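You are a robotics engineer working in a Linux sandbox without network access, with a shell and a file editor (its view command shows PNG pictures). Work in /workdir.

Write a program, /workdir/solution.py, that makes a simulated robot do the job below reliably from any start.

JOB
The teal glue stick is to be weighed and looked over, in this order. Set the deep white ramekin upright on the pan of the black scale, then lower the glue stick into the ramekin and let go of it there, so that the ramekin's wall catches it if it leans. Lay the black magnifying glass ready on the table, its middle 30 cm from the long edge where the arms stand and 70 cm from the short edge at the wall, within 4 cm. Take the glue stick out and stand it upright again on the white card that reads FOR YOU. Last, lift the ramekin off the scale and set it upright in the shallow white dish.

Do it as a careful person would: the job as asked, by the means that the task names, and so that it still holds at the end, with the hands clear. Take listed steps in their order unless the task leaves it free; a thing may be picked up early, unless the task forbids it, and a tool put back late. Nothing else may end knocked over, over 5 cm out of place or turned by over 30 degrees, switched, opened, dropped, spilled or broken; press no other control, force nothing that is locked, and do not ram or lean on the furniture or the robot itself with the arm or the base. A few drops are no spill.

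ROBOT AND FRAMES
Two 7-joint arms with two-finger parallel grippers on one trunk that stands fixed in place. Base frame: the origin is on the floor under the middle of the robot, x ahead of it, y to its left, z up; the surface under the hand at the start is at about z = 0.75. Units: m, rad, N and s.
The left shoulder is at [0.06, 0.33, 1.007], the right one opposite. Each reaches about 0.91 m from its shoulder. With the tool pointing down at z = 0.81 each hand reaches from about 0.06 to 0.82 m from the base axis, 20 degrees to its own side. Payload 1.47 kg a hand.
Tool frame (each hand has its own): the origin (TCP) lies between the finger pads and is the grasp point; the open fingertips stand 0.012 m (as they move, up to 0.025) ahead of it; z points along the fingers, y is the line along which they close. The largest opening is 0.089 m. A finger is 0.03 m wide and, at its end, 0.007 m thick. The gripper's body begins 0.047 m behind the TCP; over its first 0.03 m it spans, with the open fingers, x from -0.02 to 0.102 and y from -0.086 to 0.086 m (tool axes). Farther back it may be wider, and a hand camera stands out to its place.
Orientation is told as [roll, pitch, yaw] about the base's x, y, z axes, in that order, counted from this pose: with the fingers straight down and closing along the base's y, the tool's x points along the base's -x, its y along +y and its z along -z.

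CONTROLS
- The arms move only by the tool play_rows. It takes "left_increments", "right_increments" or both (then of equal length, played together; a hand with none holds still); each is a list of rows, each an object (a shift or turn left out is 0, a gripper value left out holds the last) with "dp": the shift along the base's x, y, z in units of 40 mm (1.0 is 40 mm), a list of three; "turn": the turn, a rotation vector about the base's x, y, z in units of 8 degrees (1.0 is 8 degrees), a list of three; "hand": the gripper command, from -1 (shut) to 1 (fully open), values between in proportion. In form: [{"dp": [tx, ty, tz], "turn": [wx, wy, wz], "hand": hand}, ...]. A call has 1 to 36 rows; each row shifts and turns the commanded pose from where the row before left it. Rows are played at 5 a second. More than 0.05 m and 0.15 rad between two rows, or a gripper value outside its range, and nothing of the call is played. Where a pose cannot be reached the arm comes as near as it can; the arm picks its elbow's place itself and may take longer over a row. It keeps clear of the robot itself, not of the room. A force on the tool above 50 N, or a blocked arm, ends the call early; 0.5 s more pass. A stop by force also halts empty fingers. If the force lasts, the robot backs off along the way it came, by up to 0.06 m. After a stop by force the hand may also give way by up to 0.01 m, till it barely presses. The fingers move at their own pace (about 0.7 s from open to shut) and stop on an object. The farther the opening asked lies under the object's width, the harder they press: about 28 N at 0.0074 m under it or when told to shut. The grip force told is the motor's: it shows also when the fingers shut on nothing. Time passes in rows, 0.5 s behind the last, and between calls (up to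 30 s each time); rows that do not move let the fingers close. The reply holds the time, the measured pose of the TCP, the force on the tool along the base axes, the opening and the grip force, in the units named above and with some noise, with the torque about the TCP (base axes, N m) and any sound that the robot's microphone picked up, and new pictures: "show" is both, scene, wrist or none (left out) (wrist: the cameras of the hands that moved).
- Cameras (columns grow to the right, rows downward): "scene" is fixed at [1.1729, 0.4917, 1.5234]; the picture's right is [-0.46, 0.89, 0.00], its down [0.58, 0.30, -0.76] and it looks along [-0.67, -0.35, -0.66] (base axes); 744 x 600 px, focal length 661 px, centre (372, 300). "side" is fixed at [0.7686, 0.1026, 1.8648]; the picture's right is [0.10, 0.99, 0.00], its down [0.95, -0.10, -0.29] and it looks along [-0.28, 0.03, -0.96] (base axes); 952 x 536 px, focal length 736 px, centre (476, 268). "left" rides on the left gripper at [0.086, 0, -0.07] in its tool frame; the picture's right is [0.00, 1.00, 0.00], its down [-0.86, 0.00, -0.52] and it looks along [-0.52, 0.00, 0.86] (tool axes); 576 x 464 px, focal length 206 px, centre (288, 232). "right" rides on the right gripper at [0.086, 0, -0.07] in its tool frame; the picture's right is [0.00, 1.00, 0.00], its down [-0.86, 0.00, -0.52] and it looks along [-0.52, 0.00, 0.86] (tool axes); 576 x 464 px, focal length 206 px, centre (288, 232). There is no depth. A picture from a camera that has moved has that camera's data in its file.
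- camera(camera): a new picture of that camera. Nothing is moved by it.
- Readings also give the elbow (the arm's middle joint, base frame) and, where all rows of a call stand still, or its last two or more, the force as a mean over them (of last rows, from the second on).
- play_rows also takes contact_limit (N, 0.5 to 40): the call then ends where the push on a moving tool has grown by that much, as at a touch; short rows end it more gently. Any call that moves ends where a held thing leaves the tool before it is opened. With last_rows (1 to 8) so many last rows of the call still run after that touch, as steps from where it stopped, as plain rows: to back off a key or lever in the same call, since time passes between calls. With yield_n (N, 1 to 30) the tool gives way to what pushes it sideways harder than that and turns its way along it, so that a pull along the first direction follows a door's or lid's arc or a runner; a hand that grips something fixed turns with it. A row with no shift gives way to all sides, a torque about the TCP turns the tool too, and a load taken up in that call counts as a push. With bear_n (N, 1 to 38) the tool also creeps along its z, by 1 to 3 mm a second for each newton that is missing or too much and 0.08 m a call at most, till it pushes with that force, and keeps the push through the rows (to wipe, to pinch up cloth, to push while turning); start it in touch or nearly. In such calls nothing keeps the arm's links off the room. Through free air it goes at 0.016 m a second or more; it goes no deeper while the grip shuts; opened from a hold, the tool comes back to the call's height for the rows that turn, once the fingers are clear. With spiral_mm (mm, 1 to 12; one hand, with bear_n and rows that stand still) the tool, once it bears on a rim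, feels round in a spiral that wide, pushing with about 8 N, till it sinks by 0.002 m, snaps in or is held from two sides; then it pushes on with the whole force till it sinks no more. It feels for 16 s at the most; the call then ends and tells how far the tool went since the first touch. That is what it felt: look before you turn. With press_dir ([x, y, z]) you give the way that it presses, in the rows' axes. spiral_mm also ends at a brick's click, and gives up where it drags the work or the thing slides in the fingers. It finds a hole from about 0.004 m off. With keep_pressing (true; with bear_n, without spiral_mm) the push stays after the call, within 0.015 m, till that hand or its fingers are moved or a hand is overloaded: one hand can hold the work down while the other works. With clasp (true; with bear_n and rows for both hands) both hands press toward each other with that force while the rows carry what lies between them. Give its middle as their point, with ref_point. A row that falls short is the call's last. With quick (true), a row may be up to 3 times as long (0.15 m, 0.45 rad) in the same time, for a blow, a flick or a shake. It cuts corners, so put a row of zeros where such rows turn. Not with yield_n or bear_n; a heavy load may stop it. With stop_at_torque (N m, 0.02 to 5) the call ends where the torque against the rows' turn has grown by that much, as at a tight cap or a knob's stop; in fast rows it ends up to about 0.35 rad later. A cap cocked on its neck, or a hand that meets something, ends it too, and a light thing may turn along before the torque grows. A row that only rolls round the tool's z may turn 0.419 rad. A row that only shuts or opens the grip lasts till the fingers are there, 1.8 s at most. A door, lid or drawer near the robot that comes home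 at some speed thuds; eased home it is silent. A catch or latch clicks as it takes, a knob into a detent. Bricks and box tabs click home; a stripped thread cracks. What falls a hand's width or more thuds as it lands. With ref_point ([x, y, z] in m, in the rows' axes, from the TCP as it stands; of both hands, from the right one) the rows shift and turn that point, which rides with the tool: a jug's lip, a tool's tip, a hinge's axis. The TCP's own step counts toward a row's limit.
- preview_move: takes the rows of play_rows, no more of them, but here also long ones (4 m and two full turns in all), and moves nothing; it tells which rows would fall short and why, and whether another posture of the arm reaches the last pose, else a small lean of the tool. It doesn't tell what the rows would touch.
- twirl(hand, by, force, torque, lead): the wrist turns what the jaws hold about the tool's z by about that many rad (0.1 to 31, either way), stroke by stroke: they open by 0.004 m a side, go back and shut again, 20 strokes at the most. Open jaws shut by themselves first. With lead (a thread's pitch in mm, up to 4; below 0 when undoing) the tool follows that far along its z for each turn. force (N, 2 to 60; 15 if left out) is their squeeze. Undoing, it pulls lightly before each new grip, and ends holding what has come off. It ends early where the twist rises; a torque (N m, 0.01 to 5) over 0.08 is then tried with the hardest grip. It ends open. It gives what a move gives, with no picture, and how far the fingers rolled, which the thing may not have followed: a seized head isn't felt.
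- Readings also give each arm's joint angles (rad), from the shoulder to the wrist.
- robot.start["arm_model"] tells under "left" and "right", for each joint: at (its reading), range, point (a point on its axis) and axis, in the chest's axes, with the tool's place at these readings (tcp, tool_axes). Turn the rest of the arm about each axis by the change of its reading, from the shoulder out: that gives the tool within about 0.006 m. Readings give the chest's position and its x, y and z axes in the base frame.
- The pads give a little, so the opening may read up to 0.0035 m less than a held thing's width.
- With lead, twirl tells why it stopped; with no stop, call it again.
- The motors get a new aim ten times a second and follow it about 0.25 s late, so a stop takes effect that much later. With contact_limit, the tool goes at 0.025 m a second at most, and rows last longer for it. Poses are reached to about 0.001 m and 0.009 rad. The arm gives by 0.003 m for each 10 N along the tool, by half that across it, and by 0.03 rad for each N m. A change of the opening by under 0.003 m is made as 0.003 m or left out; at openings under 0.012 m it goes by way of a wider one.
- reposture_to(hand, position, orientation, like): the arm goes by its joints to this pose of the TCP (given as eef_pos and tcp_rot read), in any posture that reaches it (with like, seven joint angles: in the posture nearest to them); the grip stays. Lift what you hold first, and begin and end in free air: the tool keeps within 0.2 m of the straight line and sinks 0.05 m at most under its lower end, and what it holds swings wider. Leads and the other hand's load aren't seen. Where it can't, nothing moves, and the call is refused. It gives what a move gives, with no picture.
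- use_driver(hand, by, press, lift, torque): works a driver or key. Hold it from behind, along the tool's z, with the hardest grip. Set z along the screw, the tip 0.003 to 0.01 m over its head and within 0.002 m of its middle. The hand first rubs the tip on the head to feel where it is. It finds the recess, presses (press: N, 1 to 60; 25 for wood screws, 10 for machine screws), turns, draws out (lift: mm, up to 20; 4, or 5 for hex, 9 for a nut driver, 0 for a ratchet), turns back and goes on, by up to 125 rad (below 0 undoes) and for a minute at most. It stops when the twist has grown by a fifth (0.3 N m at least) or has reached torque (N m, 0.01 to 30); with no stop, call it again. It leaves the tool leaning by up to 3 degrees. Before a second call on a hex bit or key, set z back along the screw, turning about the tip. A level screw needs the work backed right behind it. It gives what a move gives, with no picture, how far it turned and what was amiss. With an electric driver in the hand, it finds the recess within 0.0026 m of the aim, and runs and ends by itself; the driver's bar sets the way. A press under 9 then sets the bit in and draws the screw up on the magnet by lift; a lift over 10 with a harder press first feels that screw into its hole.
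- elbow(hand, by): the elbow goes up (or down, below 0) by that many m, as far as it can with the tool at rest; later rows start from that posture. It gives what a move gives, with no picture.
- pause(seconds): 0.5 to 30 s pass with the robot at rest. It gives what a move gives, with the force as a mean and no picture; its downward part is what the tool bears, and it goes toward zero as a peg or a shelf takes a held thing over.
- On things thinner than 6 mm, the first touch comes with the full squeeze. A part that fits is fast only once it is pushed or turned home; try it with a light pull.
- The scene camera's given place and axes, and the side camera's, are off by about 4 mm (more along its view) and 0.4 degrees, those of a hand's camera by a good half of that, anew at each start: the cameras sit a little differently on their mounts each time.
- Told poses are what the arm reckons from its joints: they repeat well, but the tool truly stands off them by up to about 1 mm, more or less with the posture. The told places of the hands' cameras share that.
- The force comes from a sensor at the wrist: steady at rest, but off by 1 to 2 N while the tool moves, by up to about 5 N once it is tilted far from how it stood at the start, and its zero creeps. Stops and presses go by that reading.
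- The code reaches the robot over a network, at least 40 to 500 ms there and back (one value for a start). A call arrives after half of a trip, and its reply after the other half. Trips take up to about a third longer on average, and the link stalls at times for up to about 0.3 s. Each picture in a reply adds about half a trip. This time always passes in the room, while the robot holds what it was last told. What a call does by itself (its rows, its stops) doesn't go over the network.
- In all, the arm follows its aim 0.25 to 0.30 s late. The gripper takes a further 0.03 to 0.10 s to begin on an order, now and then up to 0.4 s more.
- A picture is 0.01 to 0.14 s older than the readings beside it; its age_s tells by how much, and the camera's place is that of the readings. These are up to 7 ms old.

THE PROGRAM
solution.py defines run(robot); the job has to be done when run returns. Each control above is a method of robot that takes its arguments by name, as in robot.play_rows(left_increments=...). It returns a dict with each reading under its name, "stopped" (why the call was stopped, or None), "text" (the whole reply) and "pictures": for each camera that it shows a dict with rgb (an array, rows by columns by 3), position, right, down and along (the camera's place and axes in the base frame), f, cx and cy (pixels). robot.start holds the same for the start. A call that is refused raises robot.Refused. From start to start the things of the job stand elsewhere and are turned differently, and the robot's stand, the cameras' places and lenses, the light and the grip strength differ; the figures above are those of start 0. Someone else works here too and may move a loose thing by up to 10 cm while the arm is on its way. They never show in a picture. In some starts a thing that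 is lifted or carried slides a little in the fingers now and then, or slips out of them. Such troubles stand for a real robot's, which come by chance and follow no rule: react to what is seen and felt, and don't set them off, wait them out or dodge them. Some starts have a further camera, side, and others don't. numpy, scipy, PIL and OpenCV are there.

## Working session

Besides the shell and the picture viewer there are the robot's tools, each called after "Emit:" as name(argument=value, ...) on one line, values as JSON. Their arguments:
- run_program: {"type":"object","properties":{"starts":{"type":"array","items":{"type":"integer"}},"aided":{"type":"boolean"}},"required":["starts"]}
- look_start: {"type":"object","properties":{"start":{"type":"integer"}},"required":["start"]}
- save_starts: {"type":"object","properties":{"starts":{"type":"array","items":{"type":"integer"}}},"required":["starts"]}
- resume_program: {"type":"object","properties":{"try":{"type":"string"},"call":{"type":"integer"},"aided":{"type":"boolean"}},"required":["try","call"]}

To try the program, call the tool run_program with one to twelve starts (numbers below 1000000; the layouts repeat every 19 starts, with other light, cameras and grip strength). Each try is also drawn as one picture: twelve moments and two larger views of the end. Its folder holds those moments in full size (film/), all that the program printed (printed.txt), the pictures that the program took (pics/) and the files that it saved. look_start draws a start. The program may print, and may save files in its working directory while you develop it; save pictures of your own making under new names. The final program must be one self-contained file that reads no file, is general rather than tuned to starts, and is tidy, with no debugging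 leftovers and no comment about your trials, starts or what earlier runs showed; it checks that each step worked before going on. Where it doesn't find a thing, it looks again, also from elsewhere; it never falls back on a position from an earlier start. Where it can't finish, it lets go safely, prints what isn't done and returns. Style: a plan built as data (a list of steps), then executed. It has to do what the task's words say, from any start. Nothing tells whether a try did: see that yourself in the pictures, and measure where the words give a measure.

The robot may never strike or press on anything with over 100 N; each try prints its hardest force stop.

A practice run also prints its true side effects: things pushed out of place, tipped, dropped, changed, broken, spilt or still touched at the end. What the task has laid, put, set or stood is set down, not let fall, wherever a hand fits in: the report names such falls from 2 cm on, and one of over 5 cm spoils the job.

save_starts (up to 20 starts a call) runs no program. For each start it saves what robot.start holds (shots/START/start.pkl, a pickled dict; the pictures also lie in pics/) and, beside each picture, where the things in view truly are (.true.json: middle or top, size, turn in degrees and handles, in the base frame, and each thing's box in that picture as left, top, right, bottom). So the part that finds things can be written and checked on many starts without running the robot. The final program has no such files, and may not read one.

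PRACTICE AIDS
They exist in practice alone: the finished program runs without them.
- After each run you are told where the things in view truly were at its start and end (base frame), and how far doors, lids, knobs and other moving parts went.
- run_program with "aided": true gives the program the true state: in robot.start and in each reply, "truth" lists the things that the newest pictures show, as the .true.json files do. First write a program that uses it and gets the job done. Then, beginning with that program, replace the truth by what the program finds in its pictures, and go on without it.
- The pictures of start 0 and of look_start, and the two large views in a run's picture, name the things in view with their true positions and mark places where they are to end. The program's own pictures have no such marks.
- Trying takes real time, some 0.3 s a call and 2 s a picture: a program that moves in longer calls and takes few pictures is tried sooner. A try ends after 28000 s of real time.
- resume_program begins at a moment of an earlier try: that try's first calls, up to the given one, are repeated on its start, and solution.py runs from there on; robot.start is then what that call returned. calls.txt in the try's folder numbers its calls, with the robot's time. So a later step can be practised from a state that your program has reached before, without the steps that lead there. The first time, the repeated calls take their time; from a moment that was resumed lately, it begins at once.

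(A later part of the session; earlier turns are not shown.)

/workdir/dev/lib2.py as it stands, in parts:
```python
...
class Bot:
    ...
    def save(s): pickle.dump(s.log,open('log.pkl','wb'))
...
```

Emit:
run_program(starts=[3011,3012,3013,3014,3015,3016,3017,3018,3019])

```text
start 3011: the program ran to its end; ended at 284 s after 174 calls; force stops 0; side effects: none; picture: runs/020_start3011/film.png
truly, at the start (base frame, m): bead bowl middle [0.45, 0.259, 0.773], turned 82.0 degrees; bead scale pan top [0.578, -0.01, 0.768], turned -90.0 degrees; glue stick middle [0.767, 0.215, 0.798], turned 45.0 degrees; magnifying glass middle [0.487, 0.46, 0.759], turned 27.0 degrees; craft table top [0.92, -0.01, 0.75], turned 90.0 degrees; gift card middle [0.553, -0.207, 0.751], turned -162.0 degrees; dish top [0.566, -0.384, 0.758], turned 99.0 degrees; bead scale tare button middle [0.474, -0.065, 0.769], slid to -0.0 (shut 0.0, open 0.002); bead scale middle [0.56, -0.01, 0.759], turned -90.0 degrees; rubber stamp middle [0.68, -0.24, 0.786], turned -90.0 degrees; ink pad middle [0.74, -0.14, 0.757], turned 90.0 degrees; bead dish middle [0.566, -0.384, 0.762], turned 99.0 degrees; green travel loom middle [0.678, -0.348, 0.765], turned 178.0 degrees
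truly, at the end (base frame, m): bead bowl middle [0.566, -0.384, 0.789], turned 20.0 degrees; bead scale pan top [0.578, -0.01, 0.768], turned -90.0 degrees; glue stick middle [0.555, -0.208, 0.801], turned 0.0 degrees; magnifying glass middle [0.701, 0.135, 0.759], turned -30.0 degrees; craft table top [0.92, -0.01, 0.75], turned 90.0 degrees; gift card middle [0.553, -0.207, 0.751], turned -162.0 degrees; dish top [0.566, -0.384, 0.758], turned 99.0 degrees; bead dish middle [0.566, -0.384, 0.762], turned 99.0 degrees; green travel loom middle [0.678, -0.348, 0.765], turned 178.0 degrees
truly, parts that move: bead scale tare button slides from 0 (shut) to 2 (open) mm: -0 at the start, -0 to -0 on the way, -0 at the end; start key of the curing box slides from 0 (shut) to 2 (open) mm: -0 at the start, -0 to -0 on the way, -0 at the end; curing drawer slides from 0 (shut) to 115 (open) mm: 0 at the start, 0 to 0 on the way, 0 at the end; press lever turns from 0 (shut) to 62 (open) degrees: -0 at the start, -0 to -0 on the way, -0 at the end; press ram slides from 0 (shut) to 22 (open) mm: 0 at the start, 0 to 0 on the way, 0 at the end; ink pad lid turns from 0 (shut) to 180 (open) degrees: 180 at the start, 180 to 180 on the way, 180 at the end; bead box lid turns from 0 (shut) to 186 (open) degrees: 186 at the start, 186 to 186 on the way, 186 at the end; sliding die slides from 0 (shut) to 100 (open) mm: 0 at the start, 0 to 0 on the way, 0 at the end
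Done: set the ramekin on the pan of the scale
The glue stick is not where it was last seen.
Done: lower the glue stick into the ramekin
Done: lay the magnifying glass ready
Done: stand the glue stick on the card
Done: set the ramekin in the dish
The job is done.

start 3012: the program ran to its end; ended at 221 s after 169 calls; force stops 0; side effects: none; picture: runs/020_start3012/film.png
truly, at the start (base frame, m): bead bowl middle [0.618, 0.209, 0.773], turned -102.0 degrees; bead scale pan top [0.578, -0.06, 0.768], turned -90.0 degrees; glue stick middle [0.719, 0.077, 0.798], turned -106.0 degrees; magnifying glass middle [0.519, 0.432, 0.759], turned 24.0 degrees; craft table top [0.92, -0.06, 0.75], turned 90.0 degrees; gift card middle [0.524, -0.38, 0.751], turned 150.0 degrees; dish top [0.57, -0.219, 0.758], turned 95.0 degrees; bead scale tare button middle [0.474, -0.115, 0.769], slid to -0.0 (shut 0.0, open 0.002); bead scale middle [0.56, -0.06, 0.759], turned -90.0 degrees; bead dish middle [0.57, -0.219, 0.762], turned 95.0 degrees
truly, at the end (base frame, m): bead bowl middle [0.571, -0.219, 0.789], turned -153.0 degrees; bead scale pan top [0.578, -0.06, 0.768], turned -90.0 degrees; glue stick middle [0.524, -0.381, 0.801], turned -151.0 degrees; magnifying glass middle [0.699, 0.088, 0.759], turned -14.0 degrees; craft table top [0.92, -0.06, 0.75], turned 90.0 degrees; gift card middle [0.524, -0.38, 0.751], turned 150.0 degrees; dish top [0.571, -0.219, 0.758], turned 95.0 degrees; bead dish middle [0.571, -0.219, 0.762], turned 95.0 degrees; bead scale tare button middle [0.474, -0.115, 0.769], slid to -0.0 (shut 0.0, open 0.002); green travel loom middle [0.678, -0.398, 0.765], turned 178.0 degrees; rubber stamp middle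 [0.68, -0.29, 0.786], turned -90.0 degrees; start key of the curing box middle [0.755, 0.525, 0.849], slid to -0.0 (shut 0.0, open 0.002)
truly, parts that move: bead scale tare button slides from 0 (shut) to 2 (open) mm: -0 at the start, -0 to -0 on the way, -0 at the end; start key of the curing box slides from 0 (shut) to 2 (open) mm: -0 at the start, -0 to -0 on the way, -0 at the end; curing drawer slides from 0 (shut) to 115 (open) mm: 0 at the start, 0 to 0 on the way, 0 at the end; press lever turns from 0 (shut) to 62 (open) degrees: -0 at the start, -0 to -0 on the way, -0 at the end; sliding die slides from 0 (shut) to 100 (open) mm: 0 at the start, 0 to 0 on the way, 0 at the end; press ram slides from 0 (shut) to 22 (open) mm: 0 at the start, 0 to 0 on the way, 0 at the end; bead box lid turns from 0 (shut) to 186 (open) degrees: 186 at the start, 186 to 186 on the way, 186 at the end; ink pad lid turns from 0 (shut) to 180 (open) degrees: 180 at the start, 180 to 180 on the way, 180 at the end
Done: set the ramekin on the pan of the scale
Done: lower the glue stick into the ramekin
Done: lay the magnifying glass ready
Done: stand the glue stick on the card
Done: set the ramekin in the dish
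The job is done.

start 3013: the program ran to its end; ended at 254 s after 162 calls; force stops 0; side effects: none; picture: runs/020_start3013/film.png
truly, at the start (base frame, m): bead bowl middle [0.798, 0.162, 0.773], turned 76.0 degrees; bead scale pan top [0.578, -0.06, 0.768], turned -90.0 degrees; glue stick middle [0.444, 0.281, 0.798], turned 91.0 degrees; magnifying glass middle [0.59, 0.373, 0.759], turned 60.0 degrees; craft table top [0.92, -0.06, 0.75], turned 90.0 degrees; gift card middle [0.473, -0.42, 0.751], turned 76.0 degrees; dish top [0.502, -0.279, 0.758], turned 76.0 degrees; bead scale tare button middle [0.474, -0.115, 0.769], slid to -0.0 (shut 0.0, open 0.002); bead scale middle [0.56, -0.06, 0.759], turned -90.0 degrees; bead dish middle [0.502, -0.279, 0.762], turned 76.0 degrees
truly, at the end (base frame, m): bead bowl middle [0.502, -0.279, 0.789], turned 56.0 degrees; bead scale pan top [0.578, -0.06, 0.768], turned -90.0 degrees; glue stick middle [0.473, -0.422, 0.801], turned 31.0 degrees; magnifying glass middle [0.7, 0.087, 0.759], turned -30.0 degrees; craft table top [0.92, -0.06, 0.75], turned 90.0 degrees; gift card middle [0.473, -0.42, 0.751], turned 76.0 degrees; dish top [0.502, -0.279, 0.758], turned 76.0 degrees; bead dish middle [0.502, -0.279, 0.762], turned 76.0 degrees; bead scale tare button middle [0.474, -0.115, 0.769], slid to -0.0 (shut 0.0, open 0.002); green travel loom middle [0.678, -0.398, 0.765], turned 178.0 degrees; rubber stamp middle [0.68, -0.29, 0.786], turned -90.0 degrees; start key of the curing box middle [0.755, 0.525, 0.849], slid to -0.0 (shut 0.0, open 0.002)
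truly, parts that move: bead scale tare button slides from 0 (shut) to 2 (open) mm: -0 at the start, -0 to -0 on the way, -0 at the end; start key of the curing box slides from 0 (shut) to 2 (open) mm: -0 at the start, -0 to -0 on the way, -0 at the end; curing drawer slides from 0 (shut) to 115 (open) mm: 0 at the start, 0 to 0 on the way, 0 at the end; press lever turns from 0 (shut) to 62 (open) degrees: -0 at the start, -0 to -0 on the way, -0 at the end; bead box lid turns from 0 (shut) to 186 (open) degrees: 186 at the start, 186 to 186 on the way, 186 at the end; ink pad lid turns from 0 (shut) to 180 (open) degrees: 180 at the start, 180 to 180 on the way, 180 at the end; sliding die slides from 0 (shut) to 100 (open) mm: 0 at the start, 0 to 0 on the way, 0 at the end; press ram slides from 0 (shut) to 22 (open) mm: 0 at the start, 0 to 0 on the way, 0 at the end
Done: set the ramekin on the pan of the scale
Done: lower the glue stick into the ramekin
Done: lay the magnifying glass ready
Done: stand the glue stick on the card
Done: set the ramekin in the dish
The job is done.

start 3014: the program ran to its end; ended at 300 s after 177 calls; force stops 0; side effects: none; picture: runs/020_start3014/film.png
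truly, at the start (base frame, m): bead bowl middle [0.562, 0.356, 0.773], turned -101.0 degrees; bead scale pan top [0.578, 0.04, 0.768], turned -90.0 degrees; glue stick middle [0.659, 0.22, 0.798], turned -63.0 degrees; magnifying glass middle [0.439, 0.284, 0.759], turned 85.0 degrees; craft table top [0.92, 0.04, 0.75], turned 90.0 degrees; gift card middle [0.611, -0.099, 0.751], turned -177.0 degrees; dish top [0.553, -0.309, 0.758], turned 81.0 degrees; bead scale tare button middle [0.474, -0.015, 0.769], slid to -0.0 (shut 0.0, open 0.002); bead scale middle [0.56, 0.04, 0.759], turned -90.0 degrees; rubber stamp middle [0.68, -0.19, 0.786], turned -90.0 degrees; bead dish middle [0.553, -0.309, 0.762], turned 81.0 degrees
truly, at the end (base frame, m): bead bowl middle [0.554, -0.308, 0.789], turned -164.0 degrees; bead scale pan top [0.578, 0.04, 0.768], turned -90.0 degrees; glue stick middle [0.612, -0.098, 0.801], turned -94.0 degrees; magnifying glass middle [0.702, 0.188, 0.759], turned 151.0 degrees; craft table top [0.92, 0.04, 0.75], turned 90.0 degrees; gift card middle [0.611, -0.099, 0.751], turned -177.0 degrees; dish top [0.554, -0.308, 0.758], turned 80.0 degrees; bead dish middle [0.554, -0.308, 0.762], turned 80.0 degrees; green travel loom middle [0.678, -0.298, 0.765], turned 178.0 degrees
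truly, parts that move: bead scale tare button slides from 0 (shut) to 2 (open) mm: -0 at the start, -0 to -0 on the way, -0 at the end; start key of the curing box slides from 0 (shut) to 2 (open) mm: -0 at the start, -0 to -0 on the way, -0 at the end; press lever turns from 0 (shut) to 62 (open) degrees: -0 at the start, -0 to -0 on the way, -0 at the end; curing drawer slides from 0 (shut) to 115 (open) mm: 0 at the start, 0 to 0 on the way, 0 at the end; press ram slides from 0 (shut) to 22 (open) mm: 0 at the start, 0 to 0 on the way, 0 at the end; sliding die slides from 0 (shut) to 100 (open) mm: 0 at the start, 0 to 0 on the way, 0 at the end; ink pad lid turns from 0 (shut) to 180 (open) degrees: 180 at the start, 180 to 180 on the way, 180 at the end; bead box lid turns from 0 (shut) to 186 (open) degrees: 186 at the start, 186 to 186 on the way, 186 at the end
Done: set the ramekin on the pan of the scale
Done: lower the glue stick into the ramekin
The magnifying glass is not where it was last seen.
Done: lay the magnifying glass ready
Done: stand the glue stick on the card
Done: set the ramekin in the dish
The job is done.

start 3015: the program ran to its end; ended at 231 s after 167 calls; force stops 0; side effects: none; picture: runs/020_start3015/film.png
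truly, at the start (base frame, m): bead bowl middle [0.688, 0.112, 0.773], turned 109.0 degrees; bead scale pan top [0.528, -0.06, 0.768], turned -90.0 degrees; glue stick middle [0.609, 0.295, 0.798], turned 37.0 degrees; magnifying glass middle [0.461, 0.475, 0.759], turned -154.0 degrees; craft table top [0.87, -0.06, 0.75], turned 90.0 degrees; gift card middle [0.505, -0.255, 0.751], turned 145.0 degrees; dish top [0.498, -0.416, 0.758], turned 135.0 degrees; bead scale tare button middle [0.424, -0.115, 0.769], slid to -0.0 (shut 0.0, open 0.002); bead scale middle [0.51, -0.06, 0.759], turned -90.0 degrees
truly, at the end (base frame, m): bead bowl middle [0.499, -0.416, 0.789], turned 35.0 degrees; bead scale pan top [0.528, -0.06, 0.768], turned -90.0 degrees; glue stick middle [0.505, -0.257, 0.801], turned -8.0 degrees; magnifying glass middle [0.652, 0.092, 0.759], turned 135.0 degrees; craft table top [0.87, -0.06, 0.75], turned 90.0 degrees; gift card middle [0.505, -0.255, 0.751], turned 145.0 degrees; dish top [0.499, -0.416, 0.758], turned 136.0 degrees; bead dish middle [0.499, -0.416, 0.762], turned 136.0 degrees; green travel loom middle [0.628, -0.398, 0.765], turned 178.0 degrees; start key of the curing box middle [0.705, 0.525, 0.849], slid to -0.0 (shut 0.0, open 0.002); rubber stamp middle [0.63, -0.29, 0.786], turned -90.0 degrees; bead scale tare button middle [0.424, -0.115, 0.769], slid to -0.0 (shut 0.0, open 0.002); wired bead bangle middle [0.69, -0.495, 0.757], turned 130.0 degrees
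truly, parts that move: bead scale tare button slides from 0 (shut) to 2 (open) mm: -0 at the start, -0 to -0 on the way, -0 at the end; start key of the curing box slides from 0 (shut) to 2 (open) mm: -0 at the start, -0 to -0 on the way, -0 at the end; curing drawer slides from 0 (shut) to 115 (open) mm: 0 at the start, 0 to 0 on the way, 0 at the end; press lever turns from 0 (shut) to 62 (open) degrees: -0 at the start, -0 to -0 on the way, -0 at the end; press ram slides from 0 (shut) to 22 (open) mm: 0 at the start, 0 to 0 on the way, 0 at the end; bead box lid turns from 0 (shut) to 186 (open) degrees: 186 at the start, 186 to 186 on the way, 186 at the end; ink pad lid turns from 0 (shut) to 180 (open) degrees: 180 at the start, 180 to 180 on the way, 180 at the end; sliding die slides from 0 (shut) to 100 (open) mm: 0 at the start, 0 to 0 on the way, 0 at the end
Done: set the ramekin on the pan of the scale
Done: lower the glue stick into the ramekin
Done: lay the magnifying glass ready
Done: stand the glue stick on the card
Done: set the ramekin in the dish
The job is done.

start 3016: the program ran to its end; ended at 285 s after 190 calls; force stops 0; side effects: none; picture: runs/020_start3016/film.png
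truly, at the start (base frame, m): bead bowl middle [0.637, 0.244, 0.773], turned -134.0 degrees; bead scale pan top [0.528, 0.04, 0.768], turned -90.0 degrees; glue stick middle [0.712, 0.135, 0.798], turned 109.0 degrees; magnifying glass middle [0.416, 0.408, 0.759], turned -98.0 degrees; craft table top [0.87, 0.04, 0.75], turned 90.0 degrees; gift card middle [0.482, -0.29, 0.751], turned 107.0 degrees; dish top [0.438, -0.138, 0.758], turned -55.0 degrees; bead scale tare button middle [0.424, -0.015, 0.769], slid to -0.0 (shut 0.0, open 0.002); bead dish middle [0.438, -0.138, 0.762], turned -55.0 degrees; bead scale middle [0.51, 0.04, 0.759], turned -90.0 degrees; rubber stamp middle [0.63, -0.19, 0.786], turned -90.0 degrees; ink pad middle [0.69, -0.09, 0.757], turned 90.0 degrees
truly, at the end (base frame, m): bead bowl middle [0.439, -0.137, 0.789], turned 178.0 degrees; bead scale pan top [0.528, 0.04, 0.768], turned -90.0 degrees; glue stick middle [0.482, -0.293, 0.801], turned 64.0 degrees; magnifying glass middle [0.655, 0.19, 0.759], turned 151.0 degrees; craft table top [0.87, 0.04, 0.75], turned 90.0 degrees; gift card middle [0.482, -0.29, 0.751], turned 107.0 degrees; dish top [0.439, -0.137, 0.758], turned -55.0 degrees; bead dish middle [0.439, -0.137, 0.762], turned -55.0 degrees; green travel loom middle [0.628, -0.298, 0.765], turned 178.0 degrees; box lid middle [0.66, -0.55, 0.782], turned 90.0 degrees; start key of the curing box middle [0.705, 0.625, 0.849], slid to -0.0 (shut 0.0, open 0.002); wired bead bangle middle [0.69, -0.395, 0.757], turned 130.0 degrees
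truly, parts that move: bead scale tare button slides from 0 (shut) to 2 (open) mm: -0 at the start, -0 to -0 on the way, -0 at the end; start key of the curing box slides from 0 (shut) to 2 (open) mm: -0 at the start, -0 to -0 on the way, -0 at the end; press lever turns from 0 (shut) to 62 (open) degrees: -0 at the start, -0 to -0 on the way, -0 at the end; curing drawer slides from 0 (shut) to 115 (open) mm: 0 at the start, 0 to 0 on the way, 0 at the end; press ram slides from 0 (shut) to 22 (open) mm: 0 at the start, 0 to 0 on the way, 0 at the end; sliding die slides from 0 (shut) to 100 (open) mm: 0 at the start, 0 to 0 on the way, 0 at the end; bead box lid turns from 0 (shut) to 186 (open) degrees: 186 at the start, 186 to 186 on the way, 186 at the end; ink pad lid turns from 0 (shut) to 180 (open) degrees: 180 at the start, 180 to 180 on the way, 180 at the end
Done: set the ramekin on the pan of the scale
Done: lower the glue stick into the ramekin
The magnifying glass is not where it was last seen.
Done: lay the magnifying glass ready
Done: stand the glue stick on the card
Done: set the ramekin in the dish
The job is done.

start 3017: the program ran to its end; ended at 236 s after 169 calls; force stops 0; side effects: none; picture: runs/020_start3017/film.png
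truly, at the start (base frame, m): bead bowl middle [0.676, 0.209, 0.773], turned -42.0 degrees; bead scale pan top [0.528, -0.01, 0.768], turned -90.0 degrees; glue stick middle [0.694, 0.082, 0.798], turned 172.0 degrees; magnifying glass middle [0.517, 0.472, 0.759], turned -56.0 degrees; craft table top [0.87, -0.01, 0.75], turned 90.0 degrees; gift card middle [0.451, -0.194, 0.751], turned 43.0 degrees; dish top [0.441, -0.376, 0.758], turned 117.0 degrees; bead scale tare button middle [0.424, -0.065, 0.769], slid to -0.0 (shut 0.0, open 0.002); bead scale middle [0.51, -0.01, 0.759], turned -90.0 degrees; rubber stamp middle [0.63, -0.24, 0.786], turned -90.0 degrees
truly, at the end (base frame, m): bead bowl middle [0.444, -0.375, 0.789], turned -118.0 degrees; bead scale pan top [0.528, -0.01, 0.768], turned -90.0 degrees; glue stick middle [0.452, -0.195, 0.801], turned 142.0 degrees; magnifying glass middle [0.648, 0.139, 0.759], turned -15.0 degrees; craft table top [0.87, -0.01, 0.75], turned 90.0 degrees; gift card middle [0.451, -0.194, 0.751], turned 43.0 degrees; dish top [0.443, -0.376, 0.758], turned 116.0 degrees; bead dish middle [0.443, -0.376, 0.762], turned 116.0 degrees; green travel loom middle [0.628, -0.348, 0.765], turned 178.0 degrees; start key of the curing box middle [0.705, 0.575, 0.849], slid to -0.0 (shut 0.0, open 0.002); rubber stamp middle [0.63, -0.24, 0.786], turned -90.0 degrees; wired bead bangle middle [0.69, -0.445, 0.757], turned 130.0 degrees; box lid middle [0.66, -0.6, 0.782], turned 90.0 degrees
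truly, parts that move: bead scale tare button slides from 0 (shut) to 2 (open) mm: -0 at the start, -0 to -0 on the way, -0 at the end; start key of the curing box slides from 0 (shut) to 2 (open) mm: -0 at the start, -0 to -0 on the way, -0 at the end; curing drawer slides from 0 (shut) to 115 (open) mm: 0 at the start, 0 to 0 on the way, 0 at the end; press lever turns from 0 (shut) to 62 (open) degrees: -0 at the start, -0 to -0 on the way, -0 at the end; press ram slides from 0 (shut) to 22 (open) mm: 0 at the start, 0 to 0 on the way, 0 at the end; sliding die slides from 0 (shut) to 100 (open) mm: 0 at the start, 0 to 0 on the way, 0 at the end; bead box lid turns from 0 (shut) to 186 (open) degrees: 186 at the start, 186 to 186 on the way, 186 at the end; ink pad lid turns from 0 (shut) to 180 (open) degrees: 180 at the start, 180 to 180 on the way, 180 at the end
Done: set the ramekin on the pan of the scale
Done: lower the glue stick into the ramekin
Done: lay the magnifying glass ready
Done: stand the glue stick on the card
Done: set the ramekin in the dish
The job is done.

start 3018: the program ran to its end; ended at 279 s after 177 calls; force stops 0; side effects: none; picture: runs/020_start3018/film.png
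truly, at the start (base frame, m): bead bowl middle [0.708, 0.224, 0.773], turned -33.0 degrees; bead scale pan top [0.528, 0.04, 0.768], turned -90.0 degrees; glue stick middle [0.372, 0.182, 0.798], turned 155.0 degrees; magnifying glass middle [0.494, 0.348, 0.759], turned -111.0 degrees; craft table top [0.87, 0.04, 0.75], turned 90.0 degrees; gift card middle [0.479, -0.156, 0.751], turned 83.0 degrees; dish top [0.514, -0.312, 0.758], turned 5.0 degrees; bead scale tare button middle [0.424, -0.015, 0.769], slid to -0.0 (shut 0.0, open 0.002); bead scale middle [0.51, 0.04, 0.759], turned -90.0 degrees; rubber stamp middle [0.63, -0.19, 0.786], turned -90.0 degrees; bead dish middle [0.514, -0.312, 0.762], turned 5.0 degrees; ink pad middle [0.69, -0.09, 0.757], turned 90.0 degrees; green travel loom middle [0.628, -0.298, 0.765], turned 178.0 degrees; ink pad lid middle [0.764, -0.09, 0.754], turned to 180.0 degrees (shut 0.0, open 180.0)
truly, at the end (base frame, m): bead bowl middle [0.514, -0.312, 0.789], turned -93.0 degrees; bead scale pan top [0.528, 0.04, 0.768], turned -90.0 degrees; glue stick middle [0.481, -0.157, 0.801], turned 140.0 degrees; magnifying glass middle [0.651, 0.192, 0.759], turned -31.0 degrees; craft table top [0.87, 0.04, 0.75], turned 90.0 degrees; gift card middle [0.479, -0.156, 0.751], turned 83.0 degrees; dish top [0.514, -0.312, 0.758], turned 5.0 degrees; bead dish middle [0.514, -0.312, 0.762], turned 5.0 degrees; green travel loom middle [0.628, -0.298, 0.765], turned 178.0 degrees; box lid middle [0.66, -0.55, 0.782], turned 90.0 degrees; start key of the curing box middle [0.705, 0.625, 0.849], slid to -0.0 (shut 0.0, open 0.002); gift box middle [0.66, -0.55, 0.766], turned 90.0 degrees; wired bead bangle middle [0.69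, -0.395, 0.757], turned 130.0 degrees
truly, parts that move: bead scale tare button slides from 0 (shut) to 2 (open) mm: -0 at the start, -0 to -0 on the way, -0 at the end; ink pad lid turns from 0 (shut) to 180 (open) degrees: 180 at the start, 180 to 180 on the way, 180 at the end; start key of the curing box slides from 0 (shut) to 2 (open) mm: -0 at the start, -0 to -0 on the way, -0 at the end; press lever turns from 0 (shut) to 62 (open) degrees: -0 at the start, -0 to -0 on the way, -0 at the end; curing drawer slides from 0 (shut) to 115 (open) mm: 0 at the start, 0 to 0 on the way, 0 at the end; press ram slides from 0 (shut) to 22 (open) mm: 0 at the start, 0 to 0 on the way, 0 at the end; sliding die slides from 0 (shut) to 100 (open) mm: 0 at the start, 0 to 0 on the way, 0 at the end; bead box lid turns from 0 (shut) to 186 (open) degrees: 186 at the start, 186 to 186 on the way, 186 at the end
Done: set the ramekin on the pan of the scale
Done: lower the glue stick into the ramekin
The magnifying glass is not where it was last seen.
Done: lay the magnifying glass ready
Done: stand the glue stick on the card
Done: set the ramekin in the dish
The job is done.

start 3019: the program ran to its end; ended at 235 s after 168 calls; force stops 0; side effects: none; picture: runs/020_start3019/film.png
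truly, at the start (base frame, m): bead bowl middle [0.652, 0.212, 0.773], turned 93.0 degrees; bead scale pan top [0.528, 0.04, 0.768], turned -90.0 degrees; glue stick middle [0.615, 0.31, 0.798], turned -95.0 degrees; magnifying glass middle [0.406, 0.372, 0.759], turned -108.0 degrees; craft table top [0.87, 0.04, 0.75], turned 90.0 degrees; gift card middle [0.398, -0.215, 0.751], turned 55.0 degrees; dish top [0.54, -0.14, 0.758], turned 90.0 degrees; bead scale tare button middle [0.424, -0.015, 0.769], slid to -0.0 (shut 0.0, open 0.002); bead scale middle [0.51, 0.04, 0.759], turned -90.0 degrees; bead dish middle [0.54, -0.14, 0.762], turned 90.0 degrees; rubber stamp middle [0.63, -0.19, 0.786], turned -90.0 degrees; press lever middle [0.807, 0.47, 0.94], turned to -0.0 degrees (shut 0.0, open 62.0); finished badge middle [0.745, 0.36, 0.754], turned -80.0 degrees; ink pad middle [0.69, -0.09, 0.757], turned 90.0 degrees; green travel loom middle [0.628, -0.298, 0.765], turned 178.0 degrees
truly, at the end (base frame, m): bead bowl middle [0.541, -0.139, 0.789], turned 51.0 degrees; bead scale pan top [0.528, 0.04, 0.768], turned -90.0 degrees; glue stick middle [0.399, -0.215, 0.801], turned -130.0 degrees; magnifying glass middle [0.648, 0.188, 0.759], turned 150.0 degrees; craft table top [0.87, 0.04, 0.75], turned 90.0 degrees; gift card middle [0.398, -0.215, 0.751], turned 55.0 degrees; dish top [0.541, -0.139, 0.758], turned 90.0 degrees; green travel loom middle [0.628, -0.298, 0.765], turned 178.0 degrees; box lid middle [0.66, -0.55, 0.782], turned 90.0 degrees; start key of the curing box middle [0.705, 0.625, 0.849], slid to -0.0 (shut 0.0, open 0.002); wired bead bangle middle [0.69, -0.395, 0.757], turned 130.0 degrees; bead dish middle [0.541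, -0.139, 0.762], turned 90.0 degrees
truly, parts that move: bead scale tare button slides from 0 (shut) to 2 (open) mm: -0 at the start, -0 to -0 on the way, -0 at the end; press lever turns from 0 (shut) to 62 (open) degrees: -0 at the start, -0 to -0 on the way, -0 at the end; start key of the curing box slides from 0 (shut) to 2 (open) mm: -0 at the start, -0 to -0 on the way, -0 at the end; curing drawer slides from 0 (shut) to 115 (open) mm: 0 at the start, 0 to 0 on the way, 0 at the end; press ram slides from 0 (shut) to 22 (open) mm: 0 at the start, 0 to 0 on the way, 0 at the end; sliding die slides from 0 (shut) to 100 (open) mm: 0 at the start, 0 to 0 on the way, 0 at the end; bead box lid turns from 0 (shut) to 186 (open) degrees: 186 at the start, 186 to 186 on the way, 186 at the end; ink pad lid turns from 0 (shut) to 180 (open) degrees: 180 at the start, 180 to 180 on the way, 180 at the end
Done: set the ramekin on the pan of the scale
Done: lower the glue stick into the ramekin
Done: lay the magnifying glass ready
Done: stand the glue stick on the card
Done: set the ramekin in the dish
The job is done.
```

View /workdir/runs/020_start3011/film.png

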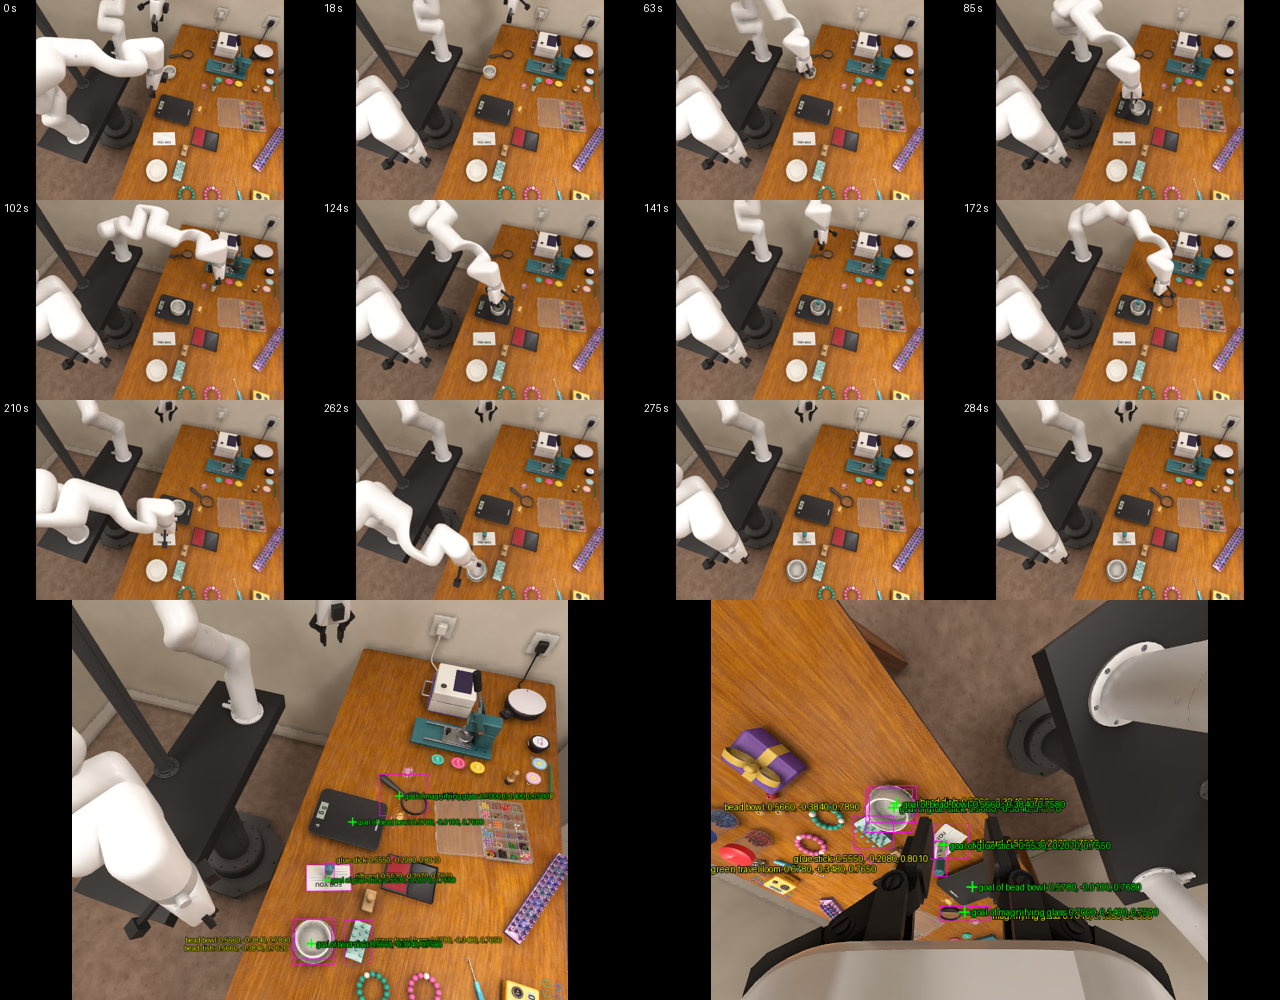

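```bash
cd /workdir && cmp solution.py dev/prog_v4.py && echo same && ls runs/020_start3011 runs/020_start3011/film && ls runs/020_start3011/pics | head -80 && cat runs/018_start3010/printed.txt && for r in runs/018_start30* runs/020_start30*; do echo "$r: $(grep -v '^Done\|^The job is done' $r/printed.txt | tr '\n' ' ')"; done
```

```text
same
runs/020_start3011:
calls.txt
film
film.png
pics
printed.txt
solution.py

runs/020_start3011/film:
00_0s.png
01_18s.png
02_63s.png
03_85s.png
04_102s.png
05_124s.png
06_141s.png
07_172s.png
08_210s.png
09_262s.png
10_275s.png
11_284s.png
000_left.json
000_left.png
000_right.json
000_right.png
000_scene.json
000_scene.png
000_side.json
000_side.png
007_scene.json
007_scene.png
008_right.json
008_right.png
009_left.json
009_left.png
010_side.json
010_side.png
017_left.json
017_left.png
020_left.json
020_left.png
024_left.json
024_left.png
032_left.json
032_left.png
042_left.json
042_left.png
048_left.json
048_left.png
055_left.json
055_left.png
059_left.json
059_left.png
062_left.json
062_left.png
070_left.json
070_left.png
079_left.json
079_left.png
082_scene.json
082_scene.png
083_right.json
083_right.png
084_left.json
084_left.png
085_side.json
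085_side.png
092_left.json
092_left.png
095_left.json
095_left.png
099_left.json
099_left.png
106_left.json
106_left.png
115_left.json
115_left.png
123_right.json
123_right.png
127_right.json
127_right.png
130_right.json
130_right.png
137_right.json
137_right.png
146_right.json
146_right.png
151_right.json
151_right.png
154_right.json
154_right.png
158_right.json
158_right.png
165_right.json
165_right.png
174_right.json
174_right.png
178_scene.json
178_scene.png
179_right.json
179_right.png
Done: set the ramekin on the pan of the scale
Done: lower the glue stick into the ramekin
Done: lay the magnifying glass ready
Done: stand the glue stick on the card
Done: set the ramekin in the dish
The job is done.
runs/018_start3001: The ramekin is not where it was last seen. 
runs/018_start3002: 
runs/018_start3003: 
runs/018_start3004: 
runs/018_start3005: 
runs/018_start3006: The magnifying glass slipped out of the fingers. 
runs/018_start3007: 
runs/018_start3008: 
runs/018_start3009: 
runs/018_start3010: 
runs/020_start3011: The glue stick is not where it was last seen. 
runs/020_start3012: 
runs/020_start3013: 
runs/020_start3014: The magnifying glass is not where it was last seen. 
runs/020_start3015: 
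runs/020_start3016: The magnifying glass is not where it was last seen. 
runs/020_start3017: 
runs/020_start3018: The magnifying glass is not where it was last seen. 
runs/020_start3019: 
```

```bash
cd /workdir && for s in 3011 3014 3016 3018; do echo $s: $(ls runs/020_start$s/pics | grep scene.png); done; echo 3001: $(ls runs/018_start3001/pics | grep scene.png)
python3 - <<'E'
from PIL import Image, ImageDraw
import glob, os
rows=[]
for r in ['018_start3001','020_start3011','020_start3014','020_start3016','020_start3018']:
    fs=sorted(glob.glob(f'runs/{r}/pics/*_scene.png'))[1:4]
    row=[]
    for f in fs:
        im=Image.open(f).convert('RGB'); w,h=im.size
        im=im.crop((int(w*.35),0,w,int(h*.62))).resize((420,320))
        ImageDraw.Draw(im).text((4,4),r+' '+os.path.basename(f),fill=(255,255,0))
        row.append(im)
    rows.append(row)
M=Image.new('RGB',(420*3,320*len(rows)))
for i,row in enumerate(rows):
    for j,im in enumerate(row): M.paste(im,(420*j,320*i))
M.save('dev/moved_check.png')
E
```

```text
3011: 000_scene.png 007_scene.png 082_scene.png 178_scene.png 183_scene.png 188_scene.png 193_scene.png 198_scene.png
3014: 000_scene.png 007_scene.png 086_scene.png 182_scene.png 187_scene.png 192_scene.png 197_scene.png 202_scene.png
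3016: 000_scene.png 007_scene.png 088_scene.png 107_scene.png 159_scene.png 194_scene.png 199_scene.png 204_scene.png 209_scene.png 214_scene.png
3018: 000_scene.png 007_scene.png 085_scene.png 181_scene.png 186_scene.png 191_scene.png 196_scene.png 201_scene.png
3001: 000_scene.png 007_scene.png 022_scene.png 089_scene.png 184_scene.png 189_scene.png 194_scene.png 199_scene.png 204_scene.png
```

View /workdir/dev/moved_check.png

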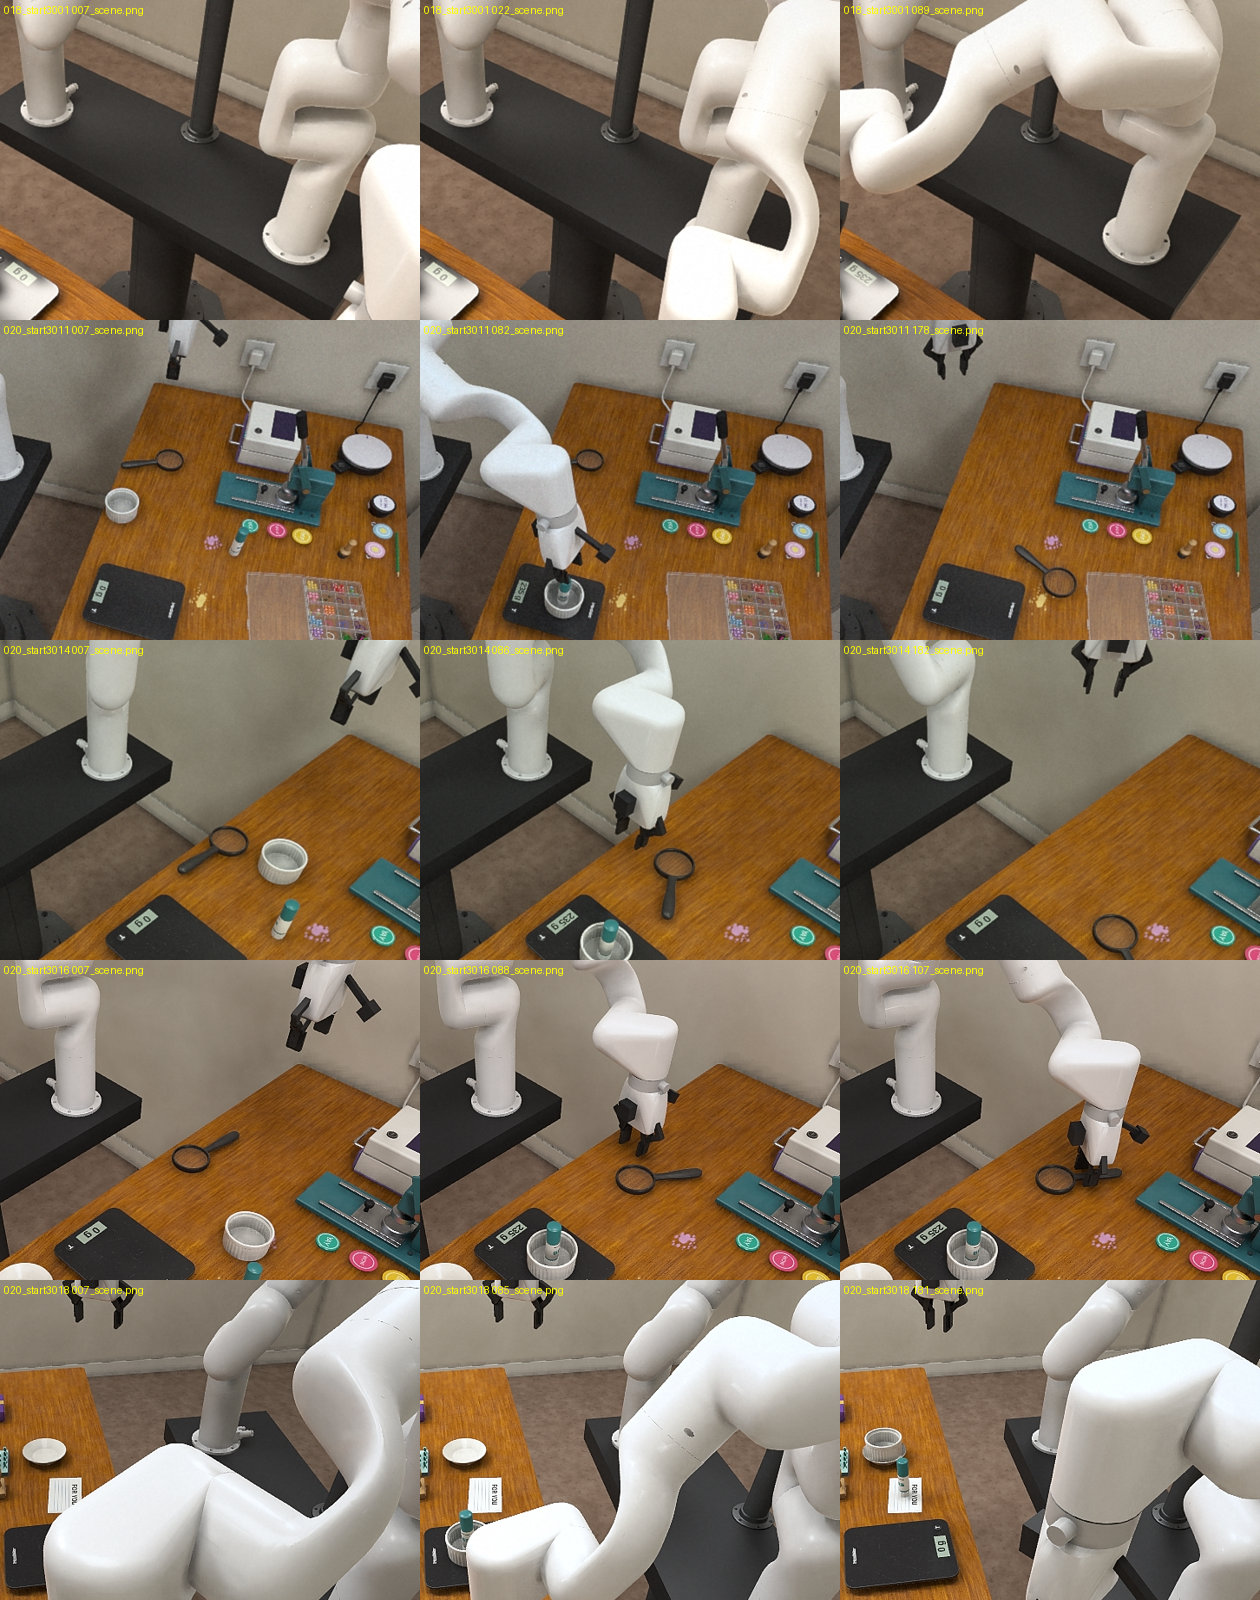

